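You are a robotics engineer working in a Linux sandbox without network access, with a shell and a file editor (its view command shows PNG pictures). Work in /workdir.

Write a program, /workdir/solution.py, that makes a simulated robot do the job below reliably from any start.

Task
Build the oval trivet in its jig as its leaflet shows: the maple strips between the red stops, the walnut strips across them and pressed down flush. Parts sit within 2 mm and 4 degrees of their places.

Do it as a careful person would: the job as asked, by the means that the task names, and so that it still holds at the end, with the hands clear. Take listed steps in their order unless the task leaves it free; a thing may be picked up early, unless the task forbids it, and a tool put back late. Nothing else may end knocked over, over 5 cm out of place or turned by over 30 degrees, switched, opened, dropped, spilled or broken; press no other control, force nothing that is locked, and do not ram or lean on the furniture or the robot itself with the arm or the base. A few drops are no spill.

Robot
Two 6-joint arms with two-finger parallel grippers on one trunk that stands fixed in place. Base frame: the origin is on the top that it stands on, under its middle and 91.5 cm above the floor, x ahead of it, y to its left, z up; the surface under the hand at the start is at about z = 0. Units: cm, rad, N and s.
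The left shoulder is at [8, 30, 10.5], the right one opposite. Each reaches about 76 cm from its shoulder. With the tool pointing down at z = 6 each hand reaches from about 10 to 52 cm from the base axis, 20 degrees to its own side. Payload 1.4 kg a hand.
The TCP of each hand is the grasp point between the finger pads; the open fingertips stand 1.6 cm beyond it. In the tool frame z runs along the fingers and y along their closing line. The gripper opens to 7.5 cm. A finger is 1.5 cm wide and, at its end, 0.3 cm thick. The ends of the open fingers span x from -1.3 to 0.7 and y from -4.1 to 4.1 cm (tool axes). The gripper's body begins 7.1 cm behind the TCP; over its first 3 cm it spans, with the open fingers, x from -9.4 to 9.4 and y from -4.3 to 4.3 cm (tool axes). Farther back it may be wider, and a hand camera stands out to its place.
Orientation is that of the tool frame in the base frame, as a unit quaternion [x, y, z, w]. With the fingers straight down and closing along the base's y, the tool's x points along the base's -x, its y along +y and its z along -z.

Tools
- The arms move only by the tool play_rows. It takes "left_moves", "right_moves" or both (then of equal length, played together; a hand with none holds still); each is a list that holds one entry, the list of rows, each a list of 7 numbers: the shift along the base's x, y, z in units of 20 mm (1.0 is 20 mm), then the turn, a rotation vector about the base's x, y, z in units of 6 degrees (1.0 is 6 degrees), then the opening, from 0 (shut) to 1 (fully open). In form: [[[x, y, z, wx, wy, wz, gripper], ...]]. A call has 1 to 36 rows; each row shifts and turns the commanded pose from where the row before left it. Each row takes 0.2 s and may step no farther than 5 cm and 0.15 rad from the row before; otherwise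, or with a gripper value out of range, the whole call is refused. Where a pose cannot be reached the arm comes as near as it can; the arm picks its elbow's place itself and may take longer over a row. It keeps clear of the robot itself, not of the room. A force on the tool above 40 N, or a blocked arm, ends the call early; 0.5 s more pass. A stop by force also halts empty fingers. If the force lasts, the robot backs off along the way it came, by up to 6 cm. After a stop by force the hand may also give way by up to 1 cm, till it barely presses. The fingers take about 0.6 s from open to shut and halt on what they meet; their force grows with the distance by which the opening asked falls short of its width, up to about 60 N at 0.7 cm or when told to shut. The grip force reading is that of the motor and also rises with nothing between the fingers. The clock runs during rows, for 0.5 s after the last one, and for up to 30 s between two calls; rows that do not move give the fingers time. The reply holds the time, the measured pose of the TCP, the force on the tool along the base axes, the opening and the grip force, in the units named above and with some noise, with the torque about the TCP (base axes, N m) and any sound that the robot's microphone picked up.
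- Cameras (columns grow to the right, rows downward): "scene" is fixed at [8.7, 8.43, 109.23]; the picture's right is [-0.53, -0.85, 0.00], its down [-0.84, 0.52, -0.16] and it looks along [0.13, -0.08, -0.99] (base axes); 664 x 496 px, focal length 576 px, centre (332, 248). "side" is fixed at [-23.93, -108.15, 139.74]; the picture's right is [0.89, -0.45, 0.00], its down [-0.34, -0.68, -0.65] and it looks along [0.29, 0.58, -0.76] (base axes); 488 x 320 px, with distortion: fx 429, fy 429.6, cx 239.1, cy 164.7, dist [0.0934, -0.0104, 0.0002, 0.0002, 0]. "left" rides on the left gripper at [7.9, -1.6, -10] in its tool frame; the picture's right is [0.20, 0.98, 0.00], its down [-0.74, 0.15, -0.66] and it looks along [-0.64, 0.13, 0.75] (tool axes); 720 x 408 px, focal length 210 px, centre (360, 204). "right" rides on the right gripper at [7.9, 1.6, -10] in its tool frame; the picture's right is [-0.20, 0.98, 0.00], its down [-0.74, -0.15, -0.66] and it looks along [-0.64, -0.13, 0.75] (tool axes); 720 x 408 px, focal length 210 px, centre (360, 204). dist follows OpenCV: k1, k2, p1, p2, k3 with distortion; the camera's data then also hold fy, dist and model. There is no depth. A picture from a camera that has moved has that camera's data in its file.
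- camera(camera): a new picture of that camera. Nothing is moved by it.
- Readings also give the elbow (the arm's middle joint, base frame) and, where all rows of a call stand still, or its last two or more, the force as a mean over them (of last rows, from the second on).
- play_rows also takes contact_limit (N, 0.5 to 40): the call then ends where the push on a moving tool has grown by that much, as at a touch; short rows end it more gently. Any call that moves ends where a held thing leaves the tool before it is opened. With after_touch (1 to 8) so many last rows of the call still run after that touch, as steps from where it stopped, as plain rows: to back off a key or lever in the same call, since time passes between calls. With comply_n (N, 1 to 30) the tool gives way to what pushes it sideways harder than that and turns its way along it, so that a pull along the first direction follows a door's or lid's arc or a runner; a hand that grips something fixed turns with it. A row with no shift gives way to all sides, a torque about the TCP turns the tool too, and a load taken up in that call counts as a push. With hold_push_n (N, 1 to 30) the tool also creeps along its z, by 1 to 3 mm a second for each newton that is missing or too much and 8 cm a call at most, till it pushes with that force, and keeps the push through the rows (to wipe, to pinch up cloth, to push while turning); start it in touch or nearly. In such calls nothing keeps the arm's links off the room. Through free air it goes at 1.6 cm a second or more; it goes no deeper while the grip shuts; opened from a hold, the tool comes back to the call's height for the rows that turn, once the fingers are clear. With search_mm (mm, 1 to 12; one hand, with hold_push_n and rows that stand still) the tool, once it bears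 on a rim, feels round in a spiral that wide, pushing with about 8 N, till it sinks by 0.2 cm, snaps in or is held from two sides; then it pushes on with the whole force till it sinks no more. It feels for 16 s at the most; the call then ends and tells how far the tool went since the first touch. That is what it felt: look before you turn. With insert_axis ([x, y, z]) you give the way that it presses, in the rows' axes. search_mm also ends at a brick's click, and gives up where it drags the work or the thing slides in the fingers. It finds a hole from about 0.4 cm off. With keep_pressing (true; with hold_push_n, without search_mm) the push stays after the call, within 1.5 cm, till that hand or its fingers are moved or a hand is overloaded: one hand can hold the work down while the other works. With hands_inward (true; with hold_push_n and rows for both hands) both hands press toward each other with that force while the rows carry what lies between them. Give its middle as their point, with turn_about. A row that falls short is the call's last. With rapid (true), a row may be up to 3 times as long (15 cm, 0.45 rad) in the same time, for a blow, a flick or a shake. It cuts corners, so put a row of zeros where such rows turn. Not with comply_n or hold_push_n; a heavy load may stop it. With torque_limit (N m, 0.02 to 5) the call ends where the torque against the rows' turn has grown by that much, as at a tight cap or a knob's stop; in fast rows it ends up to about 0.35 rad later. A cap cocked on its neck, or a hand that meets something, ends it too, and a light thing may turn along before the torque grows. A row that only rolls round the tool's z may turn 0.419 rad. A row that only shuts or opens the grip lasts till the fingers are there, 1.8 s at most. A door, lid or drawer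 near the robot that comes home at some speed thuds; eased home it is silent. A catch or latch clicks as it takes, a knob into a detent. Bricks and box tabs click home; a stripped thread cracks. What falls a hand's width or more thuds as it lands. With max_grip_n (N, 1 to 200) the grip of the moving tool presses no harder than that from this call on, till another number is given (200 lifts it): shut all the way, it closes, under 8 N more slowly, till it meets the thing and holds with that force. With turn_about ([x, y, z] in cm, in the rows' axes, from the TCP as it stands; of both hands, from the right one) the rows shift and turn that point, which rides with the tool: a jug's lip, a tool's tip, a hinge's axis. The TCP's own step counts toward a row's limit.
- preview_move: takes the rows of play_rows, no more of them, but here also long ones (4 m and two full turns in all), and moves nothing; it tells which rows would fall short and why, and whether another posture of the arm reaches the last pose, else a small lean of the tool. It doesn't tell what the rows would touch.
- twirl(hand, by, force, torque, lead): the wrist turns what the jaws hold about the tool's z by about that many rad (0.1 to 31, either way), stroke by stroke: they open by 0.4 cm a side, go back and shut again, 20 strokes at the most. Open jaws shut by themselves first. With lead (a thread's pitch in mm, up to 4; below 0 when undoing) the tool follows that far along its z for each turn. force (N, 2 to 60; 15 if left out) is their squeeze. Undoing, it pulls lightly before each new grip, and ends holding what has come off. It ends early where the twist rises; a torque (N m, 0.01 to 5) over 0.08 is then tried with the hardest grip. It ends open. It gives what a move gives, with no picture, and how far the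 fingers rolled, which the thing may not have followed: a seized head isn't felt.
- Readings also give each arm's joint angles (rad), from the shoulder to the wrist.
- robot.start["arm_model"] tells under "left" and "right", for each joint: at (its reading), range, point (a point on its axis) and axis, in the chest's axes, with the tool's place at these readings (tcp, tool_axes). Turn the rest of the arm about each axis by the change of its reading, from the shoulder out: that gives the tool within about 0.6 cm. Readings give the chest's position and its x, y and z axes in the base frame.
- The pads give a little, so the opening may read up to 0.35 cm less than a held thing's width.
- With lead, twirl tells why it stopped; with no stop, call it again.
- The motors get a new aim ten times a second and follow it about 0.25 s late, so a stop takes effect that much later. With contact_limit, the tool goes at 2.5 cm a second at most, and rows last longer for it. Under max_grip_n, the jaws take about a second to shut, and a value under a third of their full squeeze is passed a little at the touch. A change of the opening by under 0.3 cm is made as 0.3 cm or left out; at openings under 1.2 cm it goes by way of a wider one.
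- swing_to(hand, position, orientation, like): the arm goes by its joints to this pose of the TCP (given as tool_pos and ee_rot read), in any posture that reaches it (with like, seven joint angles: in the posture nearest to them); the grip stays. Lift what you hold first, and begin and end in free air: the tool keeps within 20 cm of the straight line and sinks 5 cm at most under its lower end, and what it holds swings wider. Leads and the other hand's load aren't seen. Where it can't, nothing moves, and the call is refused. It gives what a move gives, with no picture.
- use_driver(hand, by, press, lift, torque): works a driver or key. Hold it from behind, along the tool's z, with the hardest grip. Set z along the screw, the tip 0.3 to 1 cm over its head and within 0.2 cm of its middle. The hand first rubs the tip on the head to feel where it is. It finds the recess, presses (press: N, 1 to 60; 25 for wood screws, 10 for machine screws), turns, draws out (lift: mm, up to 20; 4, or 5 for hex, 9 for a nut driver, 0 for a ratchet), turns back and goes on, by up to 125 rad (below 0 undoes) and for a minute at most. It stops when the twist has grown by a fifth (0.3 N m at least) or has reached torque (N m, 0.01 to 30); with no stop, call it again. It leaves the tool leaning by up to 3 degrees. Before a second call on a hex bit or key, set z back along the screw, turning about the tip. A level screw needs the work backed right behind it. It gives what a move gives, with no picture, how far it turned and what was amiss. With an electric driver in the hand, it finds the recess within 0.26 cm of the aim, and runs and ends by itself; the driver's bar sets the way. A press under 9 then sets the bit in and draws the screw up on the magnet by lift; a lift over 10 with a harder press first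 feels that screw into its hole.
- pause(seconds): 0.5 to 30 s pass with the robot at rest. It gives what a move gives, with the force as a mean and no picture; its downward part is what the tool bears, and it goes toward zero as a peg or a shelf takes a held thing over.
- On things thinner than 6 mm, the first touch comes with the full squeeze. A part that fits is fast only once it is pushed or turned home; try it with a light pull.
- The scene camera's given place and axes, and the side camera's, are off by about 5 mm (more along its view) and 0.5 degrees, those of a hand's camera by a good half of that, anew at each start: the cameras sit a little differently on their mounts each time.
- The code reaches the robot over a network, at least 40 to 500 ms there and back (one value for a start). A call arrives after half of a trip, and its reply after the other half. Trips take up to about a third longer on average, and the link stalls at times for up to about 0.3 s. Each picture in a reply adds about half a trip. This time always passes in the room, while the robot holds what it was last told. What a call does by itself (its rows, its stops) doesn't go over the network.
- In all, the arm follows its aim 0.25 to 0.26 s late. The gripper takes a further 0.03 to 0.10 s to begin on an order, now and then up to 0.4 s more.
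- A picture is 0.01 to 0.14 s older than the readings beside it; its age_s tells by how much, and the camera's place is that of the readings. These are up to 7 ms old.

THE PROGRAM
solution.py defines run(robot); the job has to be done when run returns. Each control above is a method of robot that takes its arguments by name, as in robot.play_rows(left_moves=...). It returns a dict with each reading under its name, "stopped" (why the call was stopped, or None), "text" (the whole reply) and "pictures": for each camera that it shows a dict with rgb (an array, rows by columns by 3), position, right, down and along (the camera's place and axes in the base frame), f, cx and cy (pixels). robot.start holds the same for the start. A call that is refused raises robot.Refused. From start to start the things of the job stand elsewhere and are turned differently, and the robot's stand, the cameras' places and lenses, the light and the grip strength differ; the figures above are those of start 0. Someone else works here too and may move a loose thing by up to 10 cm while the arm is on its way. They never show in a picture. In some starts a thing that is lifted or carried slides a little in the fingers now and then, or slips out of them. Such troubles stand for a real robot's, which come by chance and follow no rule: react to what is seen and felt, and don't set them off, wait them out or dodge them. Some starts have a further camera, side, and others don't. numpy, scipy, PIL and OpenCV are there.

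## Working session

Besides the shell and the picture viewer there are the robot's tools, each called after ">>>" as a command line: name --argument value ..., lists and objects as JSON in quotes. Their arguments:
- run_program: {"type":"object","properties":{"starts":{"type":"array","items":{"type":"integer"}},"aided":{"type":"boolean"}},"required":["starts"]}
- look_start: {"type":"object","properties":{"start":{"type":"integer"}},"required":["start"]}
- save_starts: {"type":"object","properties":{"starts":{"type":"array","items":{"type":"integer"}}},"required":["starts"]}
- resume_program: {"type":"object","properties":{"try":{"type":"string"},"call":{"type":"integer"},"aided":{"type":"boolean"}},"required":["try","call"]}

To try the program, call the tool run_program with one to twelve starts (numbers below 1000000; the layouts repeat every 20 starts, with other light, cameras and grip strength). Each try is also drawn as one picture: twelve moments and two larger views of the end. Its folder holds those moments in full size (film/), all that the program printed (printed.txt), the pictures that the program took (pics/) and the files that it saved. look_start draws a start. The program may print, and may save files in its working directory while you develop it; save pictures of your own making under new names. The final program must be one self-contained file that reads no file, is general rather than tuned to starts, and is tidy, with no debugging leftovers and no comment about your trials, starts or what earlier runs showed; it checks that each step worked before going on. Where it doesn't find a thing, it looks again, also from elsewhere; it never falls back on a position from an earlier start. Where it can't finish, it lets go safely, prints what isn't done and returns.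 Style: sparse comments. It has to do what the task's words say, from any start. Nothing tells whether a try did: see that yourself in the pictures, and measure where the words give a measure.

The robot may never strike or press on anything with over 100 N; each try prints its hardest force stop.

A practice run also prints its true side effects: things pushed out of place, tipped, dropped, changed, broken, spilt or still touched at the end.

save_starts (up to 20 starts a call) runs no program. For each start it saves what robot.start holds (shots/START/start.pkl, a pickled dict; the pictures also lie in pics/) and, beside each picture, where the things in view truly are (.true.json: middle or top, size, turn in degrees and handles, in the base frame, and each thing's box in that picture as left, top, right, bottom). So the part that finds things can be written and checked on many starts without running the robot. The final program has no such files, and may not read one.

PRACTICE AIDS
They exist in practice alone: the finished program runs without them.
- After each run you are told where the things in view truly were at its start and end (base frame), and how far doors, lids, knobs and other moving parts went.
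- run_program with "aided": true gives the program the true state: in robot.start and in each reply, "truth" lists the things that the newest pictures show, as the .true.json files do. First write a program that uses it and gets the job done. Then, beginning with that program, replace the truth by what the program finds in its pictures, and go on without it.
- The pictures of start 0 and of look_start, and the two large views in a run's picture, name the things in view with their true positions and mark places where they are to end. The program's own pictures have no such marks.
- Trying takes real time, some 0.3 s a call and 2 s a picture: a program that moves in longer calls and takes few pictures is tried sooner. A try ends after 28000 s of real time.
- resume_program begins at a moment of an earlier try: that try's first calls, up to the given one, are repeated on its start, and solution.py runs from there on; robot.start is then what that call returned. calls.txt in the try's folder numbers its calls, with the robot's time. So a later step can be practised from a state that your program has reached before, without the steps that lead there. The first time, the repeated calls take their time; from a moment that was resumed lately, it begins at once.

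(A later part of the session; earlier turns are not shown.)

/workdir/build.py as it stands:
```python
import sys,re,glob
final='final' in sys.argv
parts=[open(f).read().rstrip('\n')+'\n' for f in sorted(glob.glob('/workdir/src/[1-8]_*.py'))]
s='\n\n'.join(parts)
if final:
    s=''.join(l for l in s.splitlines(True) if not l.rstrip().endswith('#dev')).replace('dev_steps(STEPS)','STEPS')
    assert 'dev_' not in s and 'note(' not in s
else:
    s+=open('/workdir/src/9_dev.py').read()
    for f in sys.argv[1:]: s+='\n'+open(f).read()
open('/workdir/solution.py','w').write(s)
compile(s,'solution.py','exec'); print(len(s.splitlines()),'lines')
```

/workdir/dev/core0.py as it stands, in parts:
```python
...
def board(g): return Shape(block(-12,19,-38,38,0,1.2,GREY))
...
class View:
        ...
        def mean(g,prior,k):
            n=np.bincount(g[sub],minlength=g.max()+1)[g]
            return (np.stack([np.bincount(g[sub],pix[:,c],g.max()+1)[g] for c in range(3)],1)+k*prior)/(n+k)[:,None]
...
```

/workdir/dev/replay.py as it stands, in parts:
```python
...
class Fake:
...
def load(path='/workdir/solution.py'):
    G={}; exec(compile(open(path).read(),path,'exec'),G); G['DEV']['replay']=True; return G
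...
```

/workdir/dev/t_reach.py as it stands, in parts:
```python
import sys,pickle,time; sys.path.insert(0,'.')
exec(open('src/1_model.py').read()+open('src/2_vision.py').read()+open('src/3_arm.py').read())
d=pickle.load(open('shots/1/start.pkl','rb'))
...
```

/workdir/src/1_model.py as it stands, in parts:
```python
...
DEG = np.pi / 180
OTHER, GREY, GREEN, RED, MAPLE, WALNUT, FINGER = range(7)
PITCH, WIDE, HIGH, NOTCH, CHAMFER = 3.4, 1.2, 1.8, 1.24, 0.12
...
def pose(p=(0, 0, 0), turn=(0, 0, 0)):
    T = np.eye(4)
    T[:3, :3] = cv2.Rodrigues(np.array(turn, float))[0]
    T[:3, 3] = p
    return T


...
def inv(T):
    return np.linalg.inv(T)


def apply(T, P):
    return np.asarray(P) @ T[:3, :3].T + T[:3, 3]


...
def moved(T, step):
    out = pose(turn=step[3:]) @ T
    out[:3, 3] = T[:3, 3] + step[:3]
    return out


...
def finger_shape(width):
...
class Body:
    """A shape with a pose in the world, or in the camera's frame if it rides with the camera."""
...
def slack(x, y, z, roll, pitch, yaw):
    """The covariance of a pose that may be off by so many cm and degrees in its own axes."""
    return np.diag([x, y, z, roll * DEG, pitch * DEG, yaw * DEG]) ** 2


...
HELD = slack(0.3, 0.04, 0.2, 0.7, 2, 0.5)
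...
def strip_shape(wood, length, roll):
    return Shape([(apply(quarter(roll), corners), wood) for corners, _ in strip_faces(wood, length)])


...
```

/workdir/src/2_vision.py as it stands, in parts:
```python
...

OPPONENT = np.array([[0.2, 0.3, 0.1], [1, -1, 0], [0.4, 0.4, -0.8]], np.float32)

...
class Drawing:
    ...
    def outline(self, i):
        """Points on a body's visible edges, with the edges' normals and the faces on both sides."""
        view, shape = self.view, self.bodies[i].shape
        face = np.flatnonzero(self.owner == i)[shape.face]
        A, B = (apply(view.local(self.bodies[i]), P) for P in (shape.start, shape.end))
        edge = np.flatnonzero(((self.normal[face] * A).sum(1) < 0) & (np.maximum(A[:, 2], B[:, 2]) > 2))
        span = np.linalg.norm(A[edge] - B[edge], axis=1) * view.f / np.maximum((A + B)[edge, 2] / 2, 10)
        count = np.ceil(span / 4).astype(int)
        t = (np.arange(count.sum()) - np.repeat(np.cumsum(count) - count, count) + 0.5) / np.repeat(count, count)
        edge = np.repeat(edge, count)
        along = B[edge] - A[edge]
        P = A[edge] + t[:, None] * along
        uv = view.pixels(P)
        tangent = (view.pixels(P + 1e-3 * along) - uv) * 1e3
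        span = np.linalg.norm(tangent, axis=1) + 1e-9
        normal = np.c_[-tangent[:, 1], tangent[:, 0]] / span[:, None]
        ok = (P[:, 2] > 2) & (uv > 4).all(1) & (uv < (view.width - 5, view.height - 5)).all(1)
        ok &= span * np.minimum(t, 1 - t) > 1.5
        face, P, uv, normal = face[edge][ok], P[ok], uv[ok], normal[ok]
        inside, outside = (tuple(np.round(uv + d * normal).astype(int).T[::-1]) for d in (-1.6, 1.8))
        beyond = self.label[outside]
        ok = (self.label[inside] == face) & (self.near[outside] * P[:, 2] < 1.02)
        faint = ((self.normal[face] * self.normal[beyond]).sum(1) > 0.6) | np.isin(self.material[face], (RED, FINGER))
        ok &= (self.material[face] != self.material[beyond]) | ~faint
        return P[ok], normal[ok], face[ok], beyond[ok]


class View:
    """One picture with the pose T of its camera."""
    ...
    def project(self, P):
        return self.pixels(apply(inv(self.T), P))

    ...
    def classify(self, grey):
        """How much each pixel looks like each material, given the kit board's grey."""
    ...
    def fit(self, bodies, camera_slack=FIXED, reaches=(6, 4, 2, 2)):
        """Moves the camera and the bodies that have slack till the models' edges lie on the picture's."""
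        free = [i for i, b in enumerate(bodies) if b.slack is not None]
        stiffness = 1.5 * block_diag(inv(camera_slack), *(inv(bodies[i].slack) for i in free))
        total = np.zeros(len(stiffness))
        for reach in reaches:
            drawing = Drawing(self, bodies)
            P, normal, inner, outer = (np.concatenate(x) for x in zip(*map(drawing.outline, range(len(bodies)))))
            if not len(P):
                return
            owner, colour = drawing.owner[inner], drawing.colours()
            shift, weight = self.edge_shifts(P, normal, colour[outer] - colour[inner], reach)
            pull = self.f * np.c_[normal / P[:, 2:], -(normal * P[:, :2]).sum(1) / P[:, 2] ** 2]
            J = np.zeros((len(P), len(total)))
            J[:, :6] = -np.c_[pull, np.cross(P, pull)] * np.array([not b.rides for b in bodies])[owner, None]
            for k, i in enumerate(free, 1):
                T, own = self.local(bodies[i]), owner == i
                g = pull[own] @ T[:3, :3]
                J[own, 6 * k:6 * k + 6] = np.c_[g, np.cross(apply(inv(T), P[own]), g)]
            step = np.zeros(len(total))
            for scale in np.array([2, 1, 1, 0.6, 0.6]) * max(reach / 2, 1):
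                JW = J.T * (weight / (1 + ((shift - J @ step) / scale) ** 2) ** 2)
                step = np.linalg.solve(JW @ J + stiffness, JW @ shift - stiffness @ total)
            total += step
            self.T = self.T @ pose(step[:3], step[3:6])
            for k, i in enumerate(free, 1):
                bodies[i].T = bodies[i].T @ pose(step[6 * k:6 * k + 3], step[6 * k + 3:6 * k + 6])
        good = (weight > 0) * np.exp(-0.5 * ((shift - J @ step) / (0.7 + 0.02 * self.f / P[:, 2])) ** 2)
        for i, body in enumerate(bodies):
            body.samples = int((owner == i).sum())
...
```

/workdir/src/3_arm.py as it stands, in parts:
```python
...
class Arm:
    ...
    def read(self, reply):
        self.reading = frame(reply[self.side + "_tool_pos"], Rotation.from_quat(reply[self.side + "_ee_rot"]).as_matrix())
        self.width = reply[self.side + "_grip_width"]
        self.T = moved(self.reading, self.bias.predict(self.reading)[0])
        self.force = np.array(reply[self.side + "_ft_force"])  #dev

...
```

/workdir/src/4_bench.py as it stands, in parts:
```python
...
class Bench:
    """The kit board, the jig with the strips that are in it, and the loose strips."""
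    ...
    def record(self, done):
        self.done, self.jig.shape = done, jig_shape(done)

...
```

```bash
cd /workdir && python3 - <<'E'
import json,glob
for s in (0,2,5,12):
    f=glob.glob(f'shots/{s}/pics/*scene*.true.json')[0]
    t=json.load(open(f)); t=t['things'] if isinstance(t,dict) else t
    for x in t:
        if 'board' in x['name'] and 'kit' in x['name'] or 'jig' in x['name']: print(s,{k:v for k,v in x.items() if k!='box'})
import cv2
a=cv2.imread('runs/010_start12/ov/016_left.jpg'); b=cv2.imread('runs/010_start12/ov/037_left.jpg')
cv2.imwrite('view/r.png',cv2.resize(np.vstack([a,b]) if (np:=__import__('numpy')) else 0,None,fx=1.5,fy=1.5,interpolation=cv2.INTER_NEAREST)) if False else None
import numpy as np
cv2.imwrite('view/r.png',cv2.resize(np.vstack([a,b]),None,fx=1.6,fy=1.6,interpolation=cv2.INTER_CUBIC))
E
```

```text
0 {'name': 'grey kit board', 'centre': [31.0, -5.0, 0.6], 'size': [76.0, 31.0, 1.2], 'yaw': -90.0, 'tilt': 0, 'foot_top_z': [0.0, 1.2]}
0 {'name': 'trivet jig', 'centre': [27.5, -5.0, 2.2], 'size': [26.0, 21.0, 2.0], 'yaw': -90.0, 'tilt': 0, 'foot_top_z': [1.2, 3.2]}
2 {'name': 'grey kit board', 'centre': [36.0, -10.0, 0.6], 'size': [76.0, 31.0, 1.2], 'yaw': -90.0, 'tilt': 0, 'foot_top_z': [0.0, 1.2]}
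2 {'name': 'trivet jig', 'centre': [32.5, -10.0, 2.2], 'size': [26.0, 21.0, 2.0], 'yaw': -90.0, 'tilt': 0, 'foot_top_z': [1.2, 3.2]}
5 {'name': 'grey kit board', 'centre': [36.0, 5.0, 0.6], 'size': [76.0, 31.0, 1.2], 'yaw': -90.0, 'tilt': 0, 'foot_top_z': [0.0, 1.2]}
5 {'name': 'trivet jig', 'centre': [32.5, 5.0, 2.2], 'size': [26.0, 21.0, 2.0], 'yaw': -90.0, 'tilt': 0, 'foot_top_z': [1.2, 3.2]}
12 {'name': 'grey kit board', 'centre': [36.0, 0.0, 0.6], 'size': [76.0, 31.0, 1.2], 'yaw': -90.0, 'tilt': 0, 'foot_top_z': [0.0, 1.2]}
12 {'name': 'trivet jig', 'centre': [32.5, 0.0, 2.2], 'size': [26.0, 21.0, 2.0], 'yaw': -90.0, 'tilt': 0, 'foot_top_z': [1.2, 3.2]}
```

View /workdir/view/r.png

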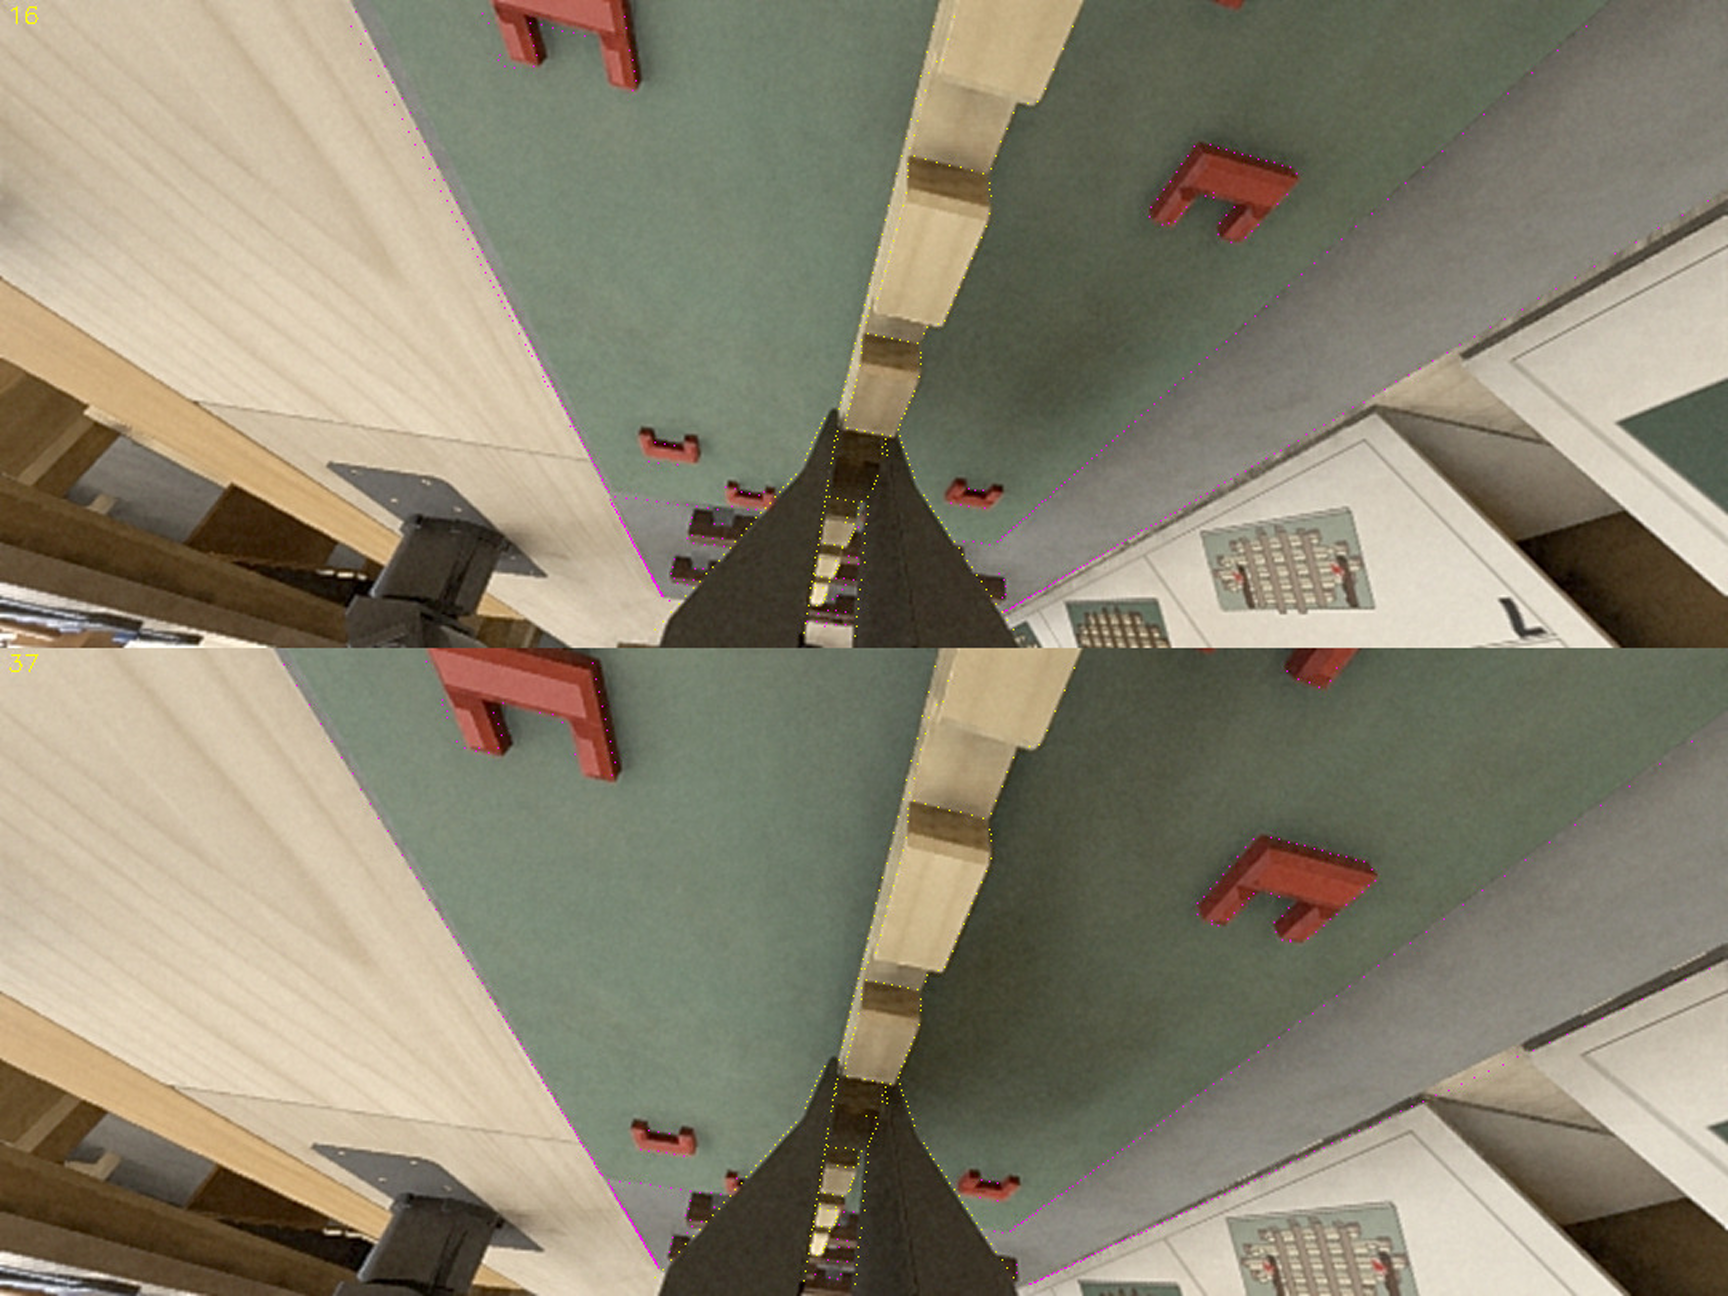

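```bash
cd /workdir && awk '/STEP \(5/{f=1} f' runs/010_start11/log.txt | grep -v "look [lr]\|take error\|rolls\|held again" | cut -c1-150 | head -120; grep -c "" runs/010_start11/log.txt; tail -1 runs/010_start11/log.txt
```

```text
107 STEP (5, 20.0, 0.5)
110 fingers right [0.78, 0.78, 0.78, 0.78, 0.78] [-0.11 -0.11 -0.13 | -0.0 0.0 0.0] True
112   sits? [  4.94 -23.41 -23.43  -1.4   -1.4 ] 0.7 TRUE [  1.5 -18.9  -1.4] yaw 0.0 tilt 0
112 take right [-2.31 0.00 0.03 | 0.0 -20.0 0.0] [1. 1.]
117   width 1.12 lag [0.06 0.04 0.10 | 0.0 0.2 -0.0]
121   hover miss [-0.06  0.06  0.06  0.01  0.08] TRUE [ 0.  -0.1  2.4] yaw 0.0 tilt 0
123   down [ 0.1  -0.04  0.01  0.35  0.57] lag [-0.14 -0.03 -0.14 | -0.1 0.2 0.3] [-0.9  0.2  1.2] TRUE [0.  0.  0.6] yaw 0.0 tilt 0
128   sits? [0.17 0.   0.12 0.09 0.58] 0.63 TRUE [0. 0. 0.] yaw 0.0 tilt 0
130   pressed lag [0.01 -0.05 -0.46 | -0.3 0.2 -0.0] [-1.7 -0.1 11.3]
133   sits? [0.3  0.01 0.07 0.07 0.51] 0.63 TRUE [0. 0. 0.] yaw 0.0 tilt 0
133 STEP (5, 20.0, 0.5)
135   sits? [-0.09  0.06  0.08  0.38  0.82] 0.62 TRUE [-0.  0.  0.] yaw 0.0 tilt 0
135 take right [-2.31 0.00 0.03 | 0.0 -20.0 0.0] [0.15 0.15]
144   width 1.08 lag [-0.03 0.10 0.01 | 0.1 -0.1 0.1]
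148   hover miss [-0.18 -0.06  0.05  0.05 -0.33] TRUE [-0.3  0.   2.1] yaw 1.0 tilt 1
150   hover miss [-0.05 -0.01  0.05 -0.03  0.04] TRUE [-0.2 -0.   2.3] yaw 1.0 tilt 0
152   down [ 0.03 -0.08  0.11  0.19  0.86] lag [-0.14 0.07 -0.19 | -0.3 1.0 0.0] [-0.7  1.1  1.4] TRUE [0.  0.  0.6] yaw 1.0 tilt 2
154   down [ 0.04 -0.04  0.    0.25  0.61] lag [-0.04 -0.06 -0.17 | -0.2 0.3 0.2] [0.3 0.4 0.5] TRUE [0.  0.  0.5] yaw 0.0 tilt 0
159   sits? [0.17 0.09 0.08 0.23 0.6 ] 0.63 TRUE [ 0.  0. -0.] yaw 0.0 tilt 0
161   pressed lag [-0.16 0.01 -0.49 | 0.1 0.0 -0.2] [-1.3  0.8  8.1]
164   sits? [0.29 0.09 0.08 0.23 0.51] 0.61 TRUE [0. 0. 0.] yaw 0.0 tilt 0
164 STEP (5, 20.0, 0.5)
166   sits? [-0.11  0.13  0.06  0.49  0.92] 0.65 TRUE [0. 0. 0.] yaw 0.0 tilt 0
166 take right [-2.31 0.00 0.03 | 0.0 -20.0 0.0] [0.15 0.15]
177   width 1.08 lag [-0.03 0.13 0.01 | 0.2 -0.0 0.2]
181   hover miss [-0.28 -0.06 -0.04  0.3  -0.16] TRUE [-0.5  0.   2.3] yaw 0.0 tilt 2
183   hover miss [-0.09 -0.    0.03 -0.05 -0.09] TRUE [-0.4  0.1  2.2] yaw 0.0 tilt 0
185   hover miss [ 0.    0.01  0.06 -0.01  0.12] TRUE [-0.3  0.1  2.3] yaw 0.0 tilt 0
187   down [-0.08 -0.08  0.13  0.48  0.94] lag [-0.14 -0.01 -0.44 | -0.2 0.8 0.2] [-0.6 -1.   8.7] TRUE [-0.1  0.   0.9] yaw 0.0 tilt 0
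189   down [ 0.13 -0.01  0.09  0.56  0.84] lag [-0.33 -0.04 -0.36 | 0.2 0.9 0.2] [-0.5 -0.3  7. ] TRUE [0.1 0.1 0.8] yaw 0.0 tilt 0
192   hover miss [ 0.13  0.   -0.03  0.06  0.18] TRUE [-0.2  0.   2.4] yaw 0.0 tilt 1
194   hover miss [-0.07  0.03  0.05  0.22  0.26] TRUE [-0.4  0.1  2.5] yaw 0.0 tilt 1
196   hover miss [-0.11 -0.    0.01  0.05 -0.04] TRUE [-0.4  0.   2.3] yaw 0.0 tilt 1
198   hover miss [-0.09  0.03  0.06 -0.   -0.04] TRUE [-0.4  0.1  2.2] yaw 0.0 tilt 1
200   hover miss [-0.06  0.02  0.03  0.   -0.09] TRUE [-0.3  0.1  2.2] yaw 0.0 tilt 1
202   down [ 0.03 -0.03  0.07  0.31  0.46] lag [-0.24 0.01 -0.08 | -0.4 0.2 -0.1] [-0.1  0.7  1.5] TRUE [-0.   0.1  0.4] yaw 0.0 tilt 1
207   sits? [0.29 0.05 0.16 0.21 0.52] 0.64 TRUE [0. 0. 0.] yaw 0.0 tilt 0
209   pressed lag [0.06 0.05 -0.44 | 0.1 -0.1 -0.2] [-0.3 -0.8 11.5]
212   sits? [0.43 0.04 0.13 0.15 0.48] 0.59 TRUE [-0.  0. -0.] yaw 0.0 tilt 0
212 STEP (5, 20.0, 0.5)
214   sits? [-0.08  0.07  0.13  0.36  0.74] 0.6 TRUE [ 0.  0. -0.] yaw 0.0 tilt 0
214 take right [-2.31 0.00 0.03 | 0.0 -20.0 0.0] [0.15 0.15]
219   width 1.08 lag [-0.02 0.05 0.02 | -0.0 -0.1 0.1]
223   hover miss [-0.24 -0.07 -0.02  0.03 -0.19] TRUE [-0.2 -0.1  1.9] yaw 1.0 tilt 1
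225   hover miss [-0.07  0.08  0.14  0.07  0.05] TRUE [0.  0.1 2. ] yaw 1.0 tilt 2
227   hover miss [-0.    0.11  0.17 -0.03  0.08] TRUE [0.1 0.1 2. ] yaw 1.0 tilt 2
229   hover miss [-0.05  0.1   0.14  0.09  0.1 ] TRUE [0.1 0.1 2. ] yaw 1.0 tilt 2
231   hover miss [-0.11  0.07  0.07  0.16  0.06] TRUE [0.  0.  1.9] yaw 1.0 tilt 2
233   hover miss [-0.1   0.07  0.04  0.07 -0.01] TRUE [0.  0.  1.9] yaw 1.0 tilt 2
235   hover miss [-0.09  0.05  0.11  0.03 -0.02] TRUE [0.  0.  1.8] yaw 1.0 tilt 2
237   down [ 0.26 -0.    0.31  0.97  1.64] lag [-0.20 -0.06 -0.89 | -0.3 1.0 -0.0] [-4.6 -1.3 19.8] TRUE [0.4 0.  0.9] yaw 0.0 tilt 0
239   down [ 0.34 -0.    0.31  0.94  1.62] lag [-0.38 -0.07 -0.92 | -0.6 1.9 -0.2] [-4.6 -1.8 23.2] TRUE [0.4 0.  0.9] yaw 0.0 tilt 0
242   hover miss [ 0.16 -0.23 -0.06 -0.1   0.16] TRUE [ 0.1 -0.3  1.8] yaw 0.0 tilt 1
244   hover miss [ 0.07 -0.06 -0.09 -0.09  0.07] TRUE [ 0.  -0.2  1.8] yaw 0.0 tilt 2
246   down [-0.03 -0.08 -0.09  0.93  1.65] lag [0.01 0.14 -0.84 | -0.3 0.6 0.2] [-2.4 -1.  21.3] TRUE [ 0.  -0.2  0.9] yaw -1.0 tilt 0
248   down [-0.03 -0.04 -0.06  0.95  1.68] lag [-0.13 0.08 -0.89 | -0.3 0.7 0.2] [-3.3 -2.2 21.5] TRUE [ 0.1 -0.2  0.9] yaw -1.0 tilt 0
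251   hover miss [ 0.09  0.13 -0.16  0.14  0.22] TRUE [ 0.1 -0.1  1.9] yaw -1.0 tilt 1
253   hover miss [ 0.14  0.05 -0.11  0.05  0.3 ] TRUE [ 0.2 -0.1  1.8] yaw 0.0 tilt 1
255   hover miss [ 0.13 -0.06  0.06  0.08  0.25] TRUE [ 0.1 -0.1  1.8] yaw 1.0 tilt 0
257   hover miss [ 0.14 -0.1   0.12 -0.03  0.43] TRUE [ 0.1 -0.1  1.8] yaw 1.0 tilt 1
259   hover miss [ 0.17 -0.08  0.14 -0.02  0.42] TRUE [ 0.2 -0.1  1.8] yaw 1.0 tilt 1
261   hover miss [-0.23  0.15  0.18 -0.38 -0.48] TRUE [-0.3  0.1  1.2] yaw 0.0 tilt 2
263   hover miss [-0.3   0.12  0.1  -0.16 -0.5 ] TRUE [-0.3  0.   1.2] yaw 0.0 tilt 3
265   down [-0.06  0.14  0.22  1.03  1.72] lag [-0.01 -0.09 -0.90 | -1.0 0.5 0.0] [-1.5 -1.5 22.4] TRUE [0.1 0.  0.8] yaw 0.0 tilt 1
267   down [-0.09  0.12  0.23  1.04  1.64] lag [-0.06 -0.07 -0.92 | -0.9 0.7 -0.1] [-3.5 -0.5 24.1] TRUE [0.1 0.1 0.8] yaw 0.0 tilt 2
268 SETBACK the strip won't go in
269 put down at [ 34.2 -25.2   2.1] 0
283 survey kit [28.28 -3.96] 0 20.0:[  3.9 -39.    1.9]@-27 20.0:[  6.3 -20.7   2.1]@0 17.2:[  1.5 -16.9   2.1]@0 17.2:[  6.3 -29.9   2.1]@0 10.6:[ 10
283 STEP (5, 20.0, 0.5)
286   sits? [  6.41 -22.84 -22.94  -1.4   -1.4 ] 0.76 TRUE [  1.5 -18.9  -1.4] yaw 0.0 tilt 0
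286 take right [-2.31 0.00 0.03 | 0.0 -20.0 0.0] [1. 1.]
291   width 1.12 lag [-0.05 0.08 0.07 | -0.0 -0.1 0.1]
295   hover miss [-0.06 -0.1  -0.13  0.17  0.06] TRUE [ 0.  -0.1  2.4] yaw 0.0 tilt 0
297   hover miss [-0.07 -0.07 -0.04  0.03  0.01] TRUE [ 0.  -0.1  2.3] yaw 0.0 tilt 0
299   down [0.09 0.11 0.19 0.64 0.91] lag [0.05 -0.11 -0.46 | -0.4 0.4 -0.1] [-0.6 -0.5 13.5] TRUE [-0.   0.2  0.9] yaw 0.0 tilt 0
301   down [0.12 0.11 0.19 0.63 0.88] lag [-0.04 -0.13 -0.48 | -0.4 0.6 -0.0] [-1.9 -0.6 14.1] TRUE [0.1 0.2 0.9] yaw 0.0 tilt 1
304   hover miss [ 0.04  0.08  0.14 -0.    0.27] TRUE [0.1 0.1 2.4] yaw 0.0 tilt 0
306   hover miss [-0.06 -0.08 -0.03 -0.09  0.02] TRUE [ 0.  -0.1  2.3] yaw 0.0 tilt 1
308   down [ 0.11 -0.07 -0.2   0.63  0.94] lag [0.04 0.09 -0.42 | 0.5 -0.1 0.2] [-2.1 -0.9 10.2] TRUE [ 0.1 -0.1  0.9] yaw -1.0 tilt 1
310   down [ 0.05  0.05 -0.07  0.2   0.89] lag [0.09 -0.04 -0.28 | 0.1 -0.3 -0.1] [0.1 0.7 2.4] TRUE [0.1 0.  0.6] yaw -1.0 tilt 2
313   hover miss [-0.01  0.15 -0.09  0.14  0.07] TRUE [0.1 0.  2.4] yaw -1.0 tilt 1
315   hover miss [-0.05 -0.1  -0.07 -0.07 -0.09] TRUE [ 0.1 -0.1  2.2] yaw 0.0 tilt 1
317   hover miss [0.06 0.03 0.08 0.07 0.16] TRUE [0.2 0.  2.4] yaw 0.0 tilt 1
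319   down [ 0.08 -0.    0.02  0.32  0.45] lag [0.06 -0.03 -0.09 | 0.2 0.2 -0.2] [ 0.5 -0.6  2.3] TRUE [0.1 0.  0.5] yaw 0.0 tilt 1
324   sits? [ 0.03  0.03  0.    0.06 -0.04] 0.6 TRUE [0. 0. 0.] yaw 0.0 tilt 0
326   pressed lag [-0.09 -0.02 -0.50 | -0.2 0.0 -0.2] [-2.7 -0.5 17.8]
329   sits? [ 0.1   0.08 -0.02  0.31 -0.13] 0.53 TRUE [ 0. -0.  0.] yaw 0.0 tilt 0
329 STEP (5, 20.0, 0.5)
331   sits? [-0.02  0.07 -0.01  0.09  0.08] 0.67 TRUE [ 0.  0. -0.] yaw 0.0 tilt 0
333   pressed lag [0.06 -0.09 -0.51 | -0.0 -0.1 -0.1] [-1.  -0.1 17.1]
336   sits? [ 0.02  0.08 -0.    0.3  -0.08] 0.61 TRUE [0. 0. 0.] yaw 0.0 tilt 0
336 STEP (5, 20.0, 0.5)
338   sits? [-0.08  0.11  0.07  0.32  0.75] 0.64 TRUE [-0. -0.  0.] yaw 0.0 tilt 0
338 take right [-2.31 0.00 0.03 | 0.0 -20.0 0.0] [0.15 0.15]
343   width 1.08 lag [-0.02 0.08 0.01 | 0.2 0.1 -0.1]
347   hover miss [-0.02 -0.17 -0.07 -0.03 -0.16] TRUE [-0.1 -0.1  2.1] yaw 0.0 tilt 1
349   hover miss [-0.05 -0.08  0.15 -0.14 -0.01] TRUE [-0.1  0.1  2.1] yaw 0.0 tilt 1
351   hover miss [-0.04  0.21  0.19  0.08  0.14] TRUE [-0.1  0.3  2.3] yaw 0.0 tilt 1
353   hover miss [-0.01  0.14  0.1  -0.01  0.05] TRUE [-0.1  0.2  2.2] yaw 0.0 tilt 1
355   hover miss [ 0.03  0.05 -0.03  0.03  0.05] TRUE [-0.   0.1  2.2] yaw 0.0 tilt 1
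357   down [0.03 0.   0.   0.13 0.81] lag [-0.06 0.02 -0.18 | -0.1 0.4 0.1] [0.5 0.1 0.6] TRUE [0.  0.  0.5] yaw 0.0 tilt 1
359   down [-0.01  0.01 -0.01  0.22  0.25] lag [-0.04 0.04 0.08 | -0.3 0.2 -0.0] [ 1.4  2.1 -0.8] TRUE [-0.   0.   0.2] yaw 0.0 tilt 1
364   sits? [-0.04  0.08 -0.04  0.25 -0.03] 0.64 TRUE [ 0. -0.  0.] yaw 0.0 tilt 0
366   pressed lag [-0.05 -0.01 -0.53 | -0.1 0.2 -0.1] [-0.8 -1.3 15.7]
369   sits? [ 0.01  0.08 -0.02  0.35 -0.09] 0.59 TRUE [0. 0. 0.] yaw 0.0 tilt 0
369 STEP (5, 20.0, 0.5)
371   sits? [-0.05  0.06  0.02 -0.03  0.23] 0.67 TRUE [0. 0. 0.] yaw 0.0 tilt 0
373   pressed lag [-0.03 -0.14 -0.50 | 0.0 0.1 -0.2] [-2.3 -2.  15.4]
376   sits? [-0.    0.07 -0.02  0.27 -0.05] 0.6 TRUE [-0.  0.  0.] yaw 0.0 tilt 0
376 STEP (5, 20.0, 0.5)
378   sits? [-0.08  0.09  0.02  0.06  0.27] 0.63 TRUE [ 0. -0. -0.] yaw 0.0 tilt 0
380   pressed lag [-0.03 0.03 -0.50 | -0.4 0.1 -0.1] [-1.7 -0.7 15.5]
383   sits? [-0.03  0.08  0.    0.29 -0.03] 0.58 TRUE [0. 0. 0.] yaw 0.0 tilt 0
383 STEP (5, 20.0, 0.5)
385   sits? [-0.06  0.1  -0.    0.03  0.13] 0.57 TRUE [-0.  0.  0.] yaw 0.0 tilt 0
387   pressed lag [0.10 -0.12 -0.52 | -0.0 0.1 0.1] [-1.3 -2.2 15.5]
390   sits? [-0.    0.06  0.01  0.19 -0.07] 0.58 TRUE [-0.  0. -0.] yaw 0.0 tilt 0
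390 STEP (5, 20.0, -0.5)
392   sits? [  3.86 -33.16 -42.82  -0.92  -2.83] 0.76 TRUE [-0.   3.4 -0. ] yaw 0.0 tilt 0
392 take right [-2.31 0.00 0.03 | 0.0 -20.0 0.0] [1. 1.]
690
788 cpu 143
```

```bash
cd /workdir && python3 - <<'E'
import cv2,numpy as np
d='runs/010_start11/ov/'
ims=[cv2.imread(d+f)[0:400,380:720] for f in ('133_right.jpg','135_x.jpg','237_right.jpg')]
cv2.imwrite('view/r.png',cv2.resize(np.hstack(ims),None,fx=1.9,fy=1.9,interpolation=cv2.INTER_CUBIC))
E
grep "^13[35] \|^237" runs/010_start11/log.txt | cut -c1-220
```

```text
133     look r [-0.10 0.03 0.02 | -0.1 0.0 0.3] sd 0.31 0.85 20:0.90/73 17:0.89/135 17:0.86/222 10:0.81/116 20:0.63/144 board:0.68/160 jig:0.88/1534 fingers:0.69/118
133   sits? [0.3  0.01 0.07 0.07 0.51] 0.63 TRUE [0. 0. 0.] yaw 0.0 tilt 0
133 STEP (5, 20.0, 0.5)
135     look r [0.08 -0.02 -0.02 | -0.1 -0.2 -0.2] sd 0.28 0.8 20:0.57/120 17:0.90/134 17:0.89/173 10:0.83/82 10:0.84/150 20:0.62/139 board:0.66/363 jig:0.84/1465 fingers:0.68/118
135   rolls 0.62/192/0.82/119=-0.11 0.37/193/0.65/187=-0.59 0.45/153/0.87/116=-0.27 0.37/225/0.63/200=-0.62 0.63/136/0.92/102=-0.02 0.69/143/0.90/109=0.00
135   sits? [-0.09  0.06  0.08  0.38  0.82] 0.62 TRUE [-0.  0.  0.] yaw 0.0 tilt 0
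135 take right [-2.31 0.00 0.03 | 0.0 -20.0 0.0] [0.15 0.15]
237     look r [0.05 0.04 0.16 | 0.2 -0.1 -0.0] sd 0.19 0.82 20:0.89/71 17:0.72/115 17:0.88/246 10:0.75/99 10:0.80/85 H20:0.65/187 board:0.97/110 jig:0.81/1697 fingers:0.37/108 hold [-0.12 0.00 0.07 | -0.2 -0.7 -0.6]
237   down [ 0.26 -0.    0.31  0.97  1.64] lag [-0.20 -0.06 -0.89 | -0.3 1.0 -0.0] [-4.6 -1.3 19.8] TRUE [0.4 0.  0.9] yaw 0.0 tilt 0
```

View /workdir/view/r.png

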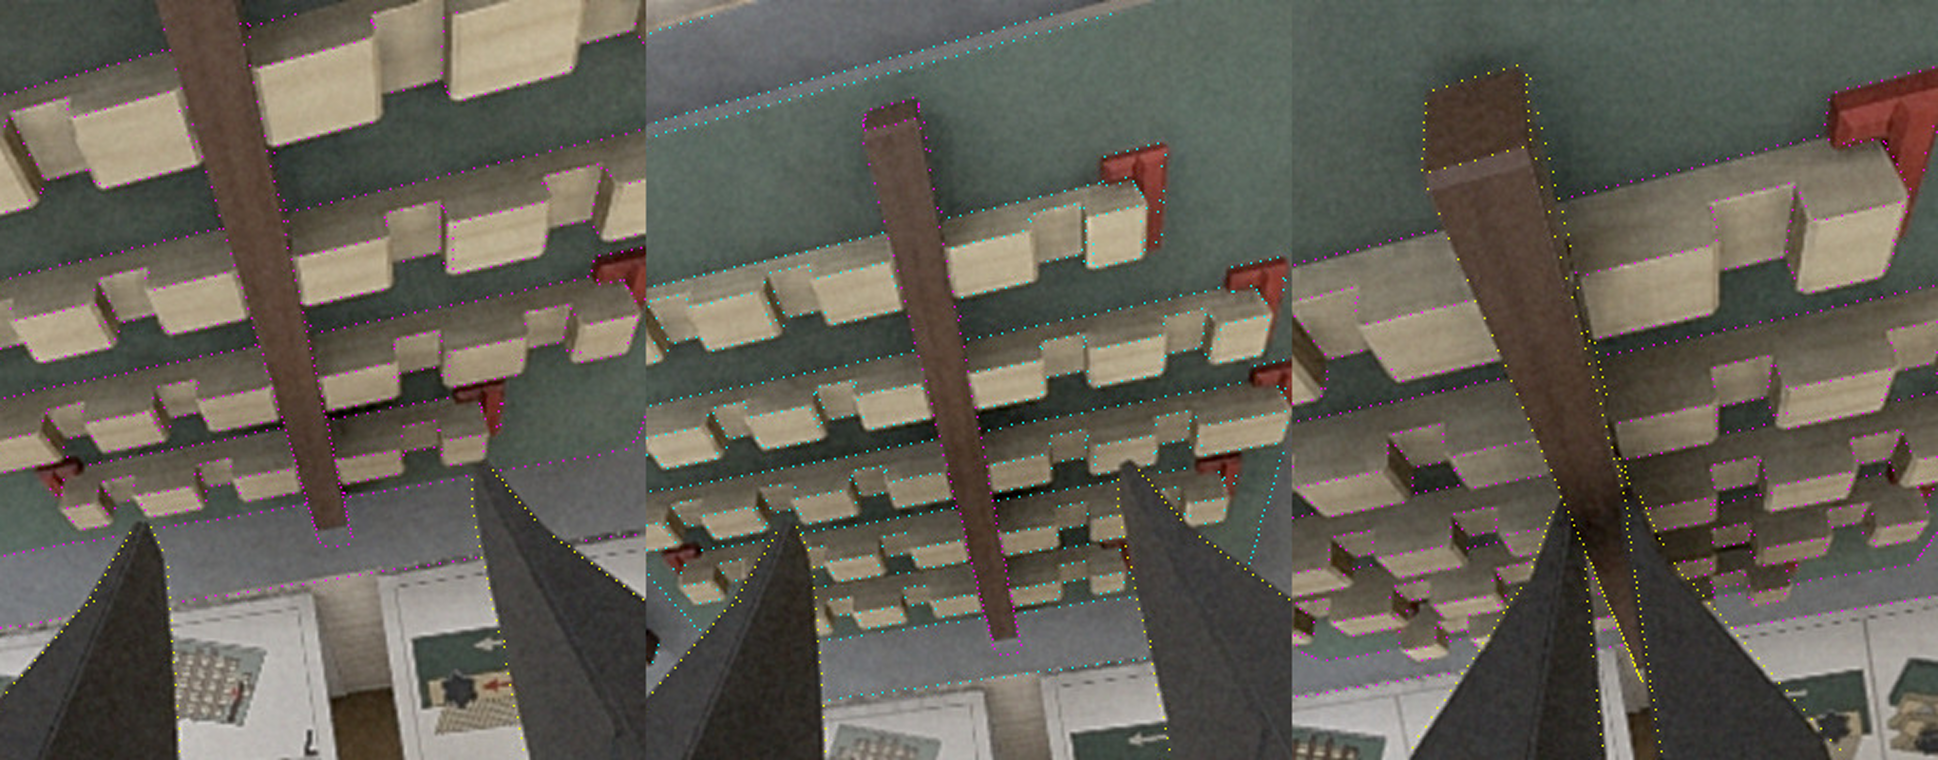

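```bash
cd /workdir && mkdir -p sets && cat > dev/mkset.py <<'E'
"""python3 dev/mkset.py RUN..: saves each look of a run (priors, fitted poses, truth) to sets/RUN.pkl"""
import sys; sys.path.insert(0,'/workdir/dev')
from replay import *
import io,contextlib,glob
for name in sys.argv[1:]:
    d='/workdir/runs/'+name; G=load(d+'/solution.py'); G['DEV']['draw']=False; out=[]
    look0=G['Watch'].look; last={}
    class F(Fake):
        def __getattr__(s,n):
            c=Fake.__getattr__(s,n)
            def call(**kw):
                r=c(**kw)
                if n=='camera': last['pic']=r['pictures'][kw['camera']]
                return r
            return call
    def look(self,arm,*a,**k):
        pre=dict(loose=[(s.wood,s.length,s.roll,s.T.copy(),s.slack) for s in self.loose],hold=None if not arm.held else arm.hold.copy(),jig=self.jig.T.copy(),board=self.board.T.copy())
        caller=sys._getframe(1).f_code.co_name+'<'+sys._getframe(2).f_code.co_name
        view=look0(self,arm,*a,**k)
        pic=dict(last['pic']); pic['rgb']=cv2.imencode('.png',pic['rgb'][:270])[1]
        out.append(dict(n=G['DEV']['n'],pic=pic,T=view.T.copy(),mount=arm.mount.copy(),side=arm.side,pre=pre,caller=caller,width=arm.width,grey=arm.grey,done=list(self.done),reading=arm.reading.copy(),
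            loose=[(s.wood,s.length,s.roll,s.T.copy(),s.slack) for s in self.loose],held=arm.held and (arm.held.wood,arm.held.length,arm.held.roll),hold=None if not arm.held else arm.hold.copy(),
            jig=self.jig.T.copy(),board=self.board.T.copy(),truth=G['dev_things']()))
        return view
    G['Watch'].look=look
    os.chdir('/workdir/view/rp')
    with contextlib.redirect_stdout(io.StringIO()):
        try: G['run'](F(d,G,109 if name=='010_start0' else 10**9))
        except Done: pass
    pickle.dump(out,open(f'/workdir/sets/{name}.pkl','wb')); print(name,len(out))
E
nproc; (for r in 010_start11 010_start12 010_start0; do OMP_NUM_THREADS=1 python3 dev/mkset.py $r & done; wait)
```

```text
2
010_start0 28
010_start12 211
010_start11 293
```

```bash
cd /workdir && python3 - <<'E'
p='src/2_vision.py'; s=open(p).read()
s=s.replace('''        """Points on a body's visible edges, with the edges' normals and the faces on both sides."""''','''        """Points on a body's visible edges: their normals, the faces on both sides, and their worth.

        The points of one edge tend to err together, so those of a long edge count for less."""''')
s=s.replace("face, P, uv, normal = face[edge][ok], P[ok], uv[ok], normal[ok]","edge, face, P, uv, normal = edge[ok], face[edge][ok], P[ok], uv[ok], normal[ok]")
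s=s.replace("        return P[ok], normal[ok], face[ok], beyond[ok]","""        worth = 2 / (1 + np.bincount(edge[ok], minlength=1)[edge[ok]] / EDGE) * np.where(beyond[ok], 1, BACK)
        return P[ok], normal[ok], face[ok], beyond[ok], worth""")
s=s.replace("P, normal, inner, outer = (np.concatenate(x) for x in zip(*map(drawing.outline, range(len(bodies)))))","P, normal, inner, outer, worth = map(np.concatenate, zip(*map(drawing.outline, range(len(bodies)))))")
s=s.replace("JW = J.T * (weight / (1 +","JW = J.T * (worth * weight / (1 +")
s=s.replace("OPPONENT = ","EDGE, BACK = 6, 0.5\nOPPONENT = ")
open(p,'w').write(s)
E
python3 build.py; cat > dev/evalset.py <<'E'
import sys; sys.path.insert(0,'/workdir/dev')
from replay import *
G=load(); G['DEV']['draw']=False
globals().update({k:v for k,v in G.items() if k!='load'})
def entries(name): return pickle.load(open(f'/workdir/sets/{name}.pkl','rb'))
def view_of(e):
    p=dict(e['pic']); p['rgb']=cv2.imdecode(p['rgb'],1); v=View(p,270); v.classify(e['grey']); return v
def thing(e,word): return [t for t in e['truth'] if word in t['name']]
def true_in_jig(e,wood,length,near):
    j=thing(e,'trivet jig')
    if not j: return None
    c=[t for t in e['truth'] if 'strip' in t['name'] and ('maple' in t['name'])==(wood==MAPLE) and abs(t['size'][0]-length)<.3]
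    c=[(np.array(t['centre'])-np.array(j[0]['centre'])*(1,1,0),t) for t in c]
    return min(c,key=lambda x:np.linalg.norm(x[0]-near)) if c else None
def scene_of(e,rng,noise=1):
    B=Bench(); B.board.T=e['board'].copy(); j,b=thing(e,'trivet jig'),thing(e,'kit board')
    off=np.array(j[0]['centre'])-np.array(b[0]['centre'])+(3.5,0,0) if j and b else np.zeros(3)
    B.jig.T=B.board.T@pose(off*(1,1,0)); B.record(e['done']); M=B.jig.T@inv(e['jig'])
    v=view_of(e); v.T=moved(M@e['T'],noise*rng.normal(size=6)*([.1]*3+[.25*DEG]*3))
    loose=[Body(strip_shape(w,l,r),M@T,s) for w,l,r,T,s in e['loose']]
    held=Body(strip_shape(*e['held']),inv(e['mount'])@e['hold'],HELD,rides=True) if e['held'] else None
    f=Body(finger_shape((HIGH if e['held'][2]%2 else WIDE) if e['held'] else e['width']),inv(e['mount']),rides=True)
    return v,B,loose,held,f
if __name__=='__main__':
    for name,wood in (('010_start12',MAPLE),('010_start11',MAPLE),('010_start11',WALNUT)):
        es=[e for e in entries(name) if e['held'] and e['held'][0]==wood and ('hover' in e['caller'] or '<lay' in e['caller'])]; es=es[::max(1,len(es)//30)]
        for G['EDGE'],G['BACK'] in ((1e9,1),(12,.5),(6,.5),(3,.3),(6,.1)):
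            rng=np.random.default_rng(0); errs=[]; drift=[]
            for e in es:
                v,B,loose,held,f=scene_of(e,rng); j0=B.jig.T
                v.fit(loose+[held,B.board,B.jig,f],2*slack(.12,.12,.12,.3,.3,.3),(6,4,3,2,2))
                p=(inv(B.jig.T)@v.T@held.T)[:3,3]; t=true_in_jig(e,*e['held'][:2],p)
                if t: errs.append(p-t[0]); drift.append(np.linalg.norm(B.jig.T[:2,3]-j0[:2,3]))
            errs=np.array(errs); print(name,wood,G['EDGE'],G['BACK'],len(errs),'mean',errs.mean(0).round(3),'sd',errs.std(0).round(3),'max',np.abs(errs).max(0).round(2),'drift',np.mean(drift).round(3))
E
time python3 dev/evalset.py
```

```text
1455 lines
010_start12 4 1000000000.0 1 36 mean [ 0.045  0.047 -0.008] sd [0.093 0.12  0.093] max [0.24 0.59 0.41] drift 0.121
010_start12 4 12 0.5 36 mean [ 0.004  0.04  -0.001] sd [0.047 0.07  0.042] max [0.14 0.37 0.1 ] drift 0.047
010_start12 4 6 0.5 36 mean [ 0.003  0.035 -0.005] sd [0.042 0.068 0.041] max [0.09 0.37 0.11] drift 0.04
010_start12 4 3 0.3 36 mean [ 0.006  0.022 -0.011] sd [0.049 0.039 0.037] max [0.16 0.13 0.11] drift 0.034
010_start12 4 6 0.1 36 mean [ 0.003  0.034 -0.006] sd [0.043 0.068 0.039] max [0.09 0.36 0.11] drift 0.036
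010_start11 4 1000000000.0 1 14 mean [0.013 0.047 0.058] sd [0.034 0.045 0.029] max [0.06 0.1  0.09] drift 0.054
010_start11 4 12 0.5 14 mean [0.013 0.037 0.033] sd [0.037 0.04  0.029] max [0.07 0.09 0.09] drift 0.035
010_start11 4 6 0.5 14 mean [0.013 0.035 0.029] sd [0.038 0.04  0.03 ] max [0.08 0.09 0.08] drift 0.034
010_start11 4 3 0.3 14 mean [0.013 0.033 0.026] sd [0.039 0.04  0.03 ] max [0.08 0.09 0.08] drift 0.039
010_start11 4 6 0.1 14 mean [0.014 0.033 0.025] sd [0.039 0.041 0.03 ] max [0.08 0.09 0.08] drift 0.04
010_start11 5 1000000000.0 1 31 mean [-0.095  0.012  0.101] sd [0.153 0.067 0.214] max [0.53 0.17 0.69] drift 0.065
010_start11 5 12 0.5 31 mean [-0.054  0.006  0.061] sd [0.159 0.064 0.22 ] max [0.48 0.15 0.66] drift 0.044
010_start11 5 6 0.5 31 mean [-0.05   0.005  0.056] sd [0.156 0.064 0.221] max [0.48 0.15 0.66] drift 0.045
010_start11 5 3 0.3 31 mean [-0.036  0.004  0.052] sd [0.146 0.065 0.219] max [0.47 0.15 0.65] drift 0.035
010_start11 5 6 0.1 31 mean [-0.049  0.006  0.061] sd [0.157 0.065 0.22 ] max [0.47 0.15 0.66] drift 0.036
real	1m23.895s
user	2m45.378s
sys	0m0.983s
```

```bash
cd /workdir && sed -i 's/^EDGE, BACK = 6, 0.5/EDGE, BACK = 4, 0.3/' src/2_vision.py && python3 build.py && cat > dev/t_end.py <<'E'
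import sys; sys.path.insert(0,'/workdir/dev')
from evalset import *
def crop(e,T,length,end,Z=9,R=34):
    v=view_of(e); v.T=e['T']; c=v.project(apply(T,(end*(length/2-.6),0,0))); u,w=np.round(c).astype(int)
    im=cv2.copyMakeBorder(v.rgb[...,::-1],R,R,R,R,0)[w:w+2*R,u:u+2*R]
    im=((im/max(im.max(),1))**.7*255).astype('u1')
    return cv2.resize(im,None,fx=Z*.75,fy=Z*.75,interpolation=cv2.INTER_CUBIC)
ims=[]
E11={e['n']:e for e in entries('010_start11')}; E0={e['n']:e for e in entries('010_start0')}
for E,n in ((E11,121),(E11,237),(E11,299)):
    e=E[n]; T=e['T']@inv(e['mount'])@e['hold']; ims.append(crop(e,T,e['held'][1],-1))
e=E0[35]
for w,l,r,T,s in e['loose']:
    if l==23.8: ims.append(crop(e,T,l,-1))
    if l==14.2 and T[0,3]<28: ims.append(crop(e,T,l,-1))
e=E11[116]if 116 in E11 else E11[114]
for w,l,r,T,s in e['loose']:
    if l==10.6 and T[0,3]<28: ims.append(crop(e,T,l,-1))
while len(ims)<6: ims.append(ims[0]*0)
cv2.imwrite('/workdir/view/r.png',np.vstack([np.hstack(ims[:3]),np.hstack(ims[3:6])]))
E
python3 dev/t_end.py
```

```text
1455 lines
```

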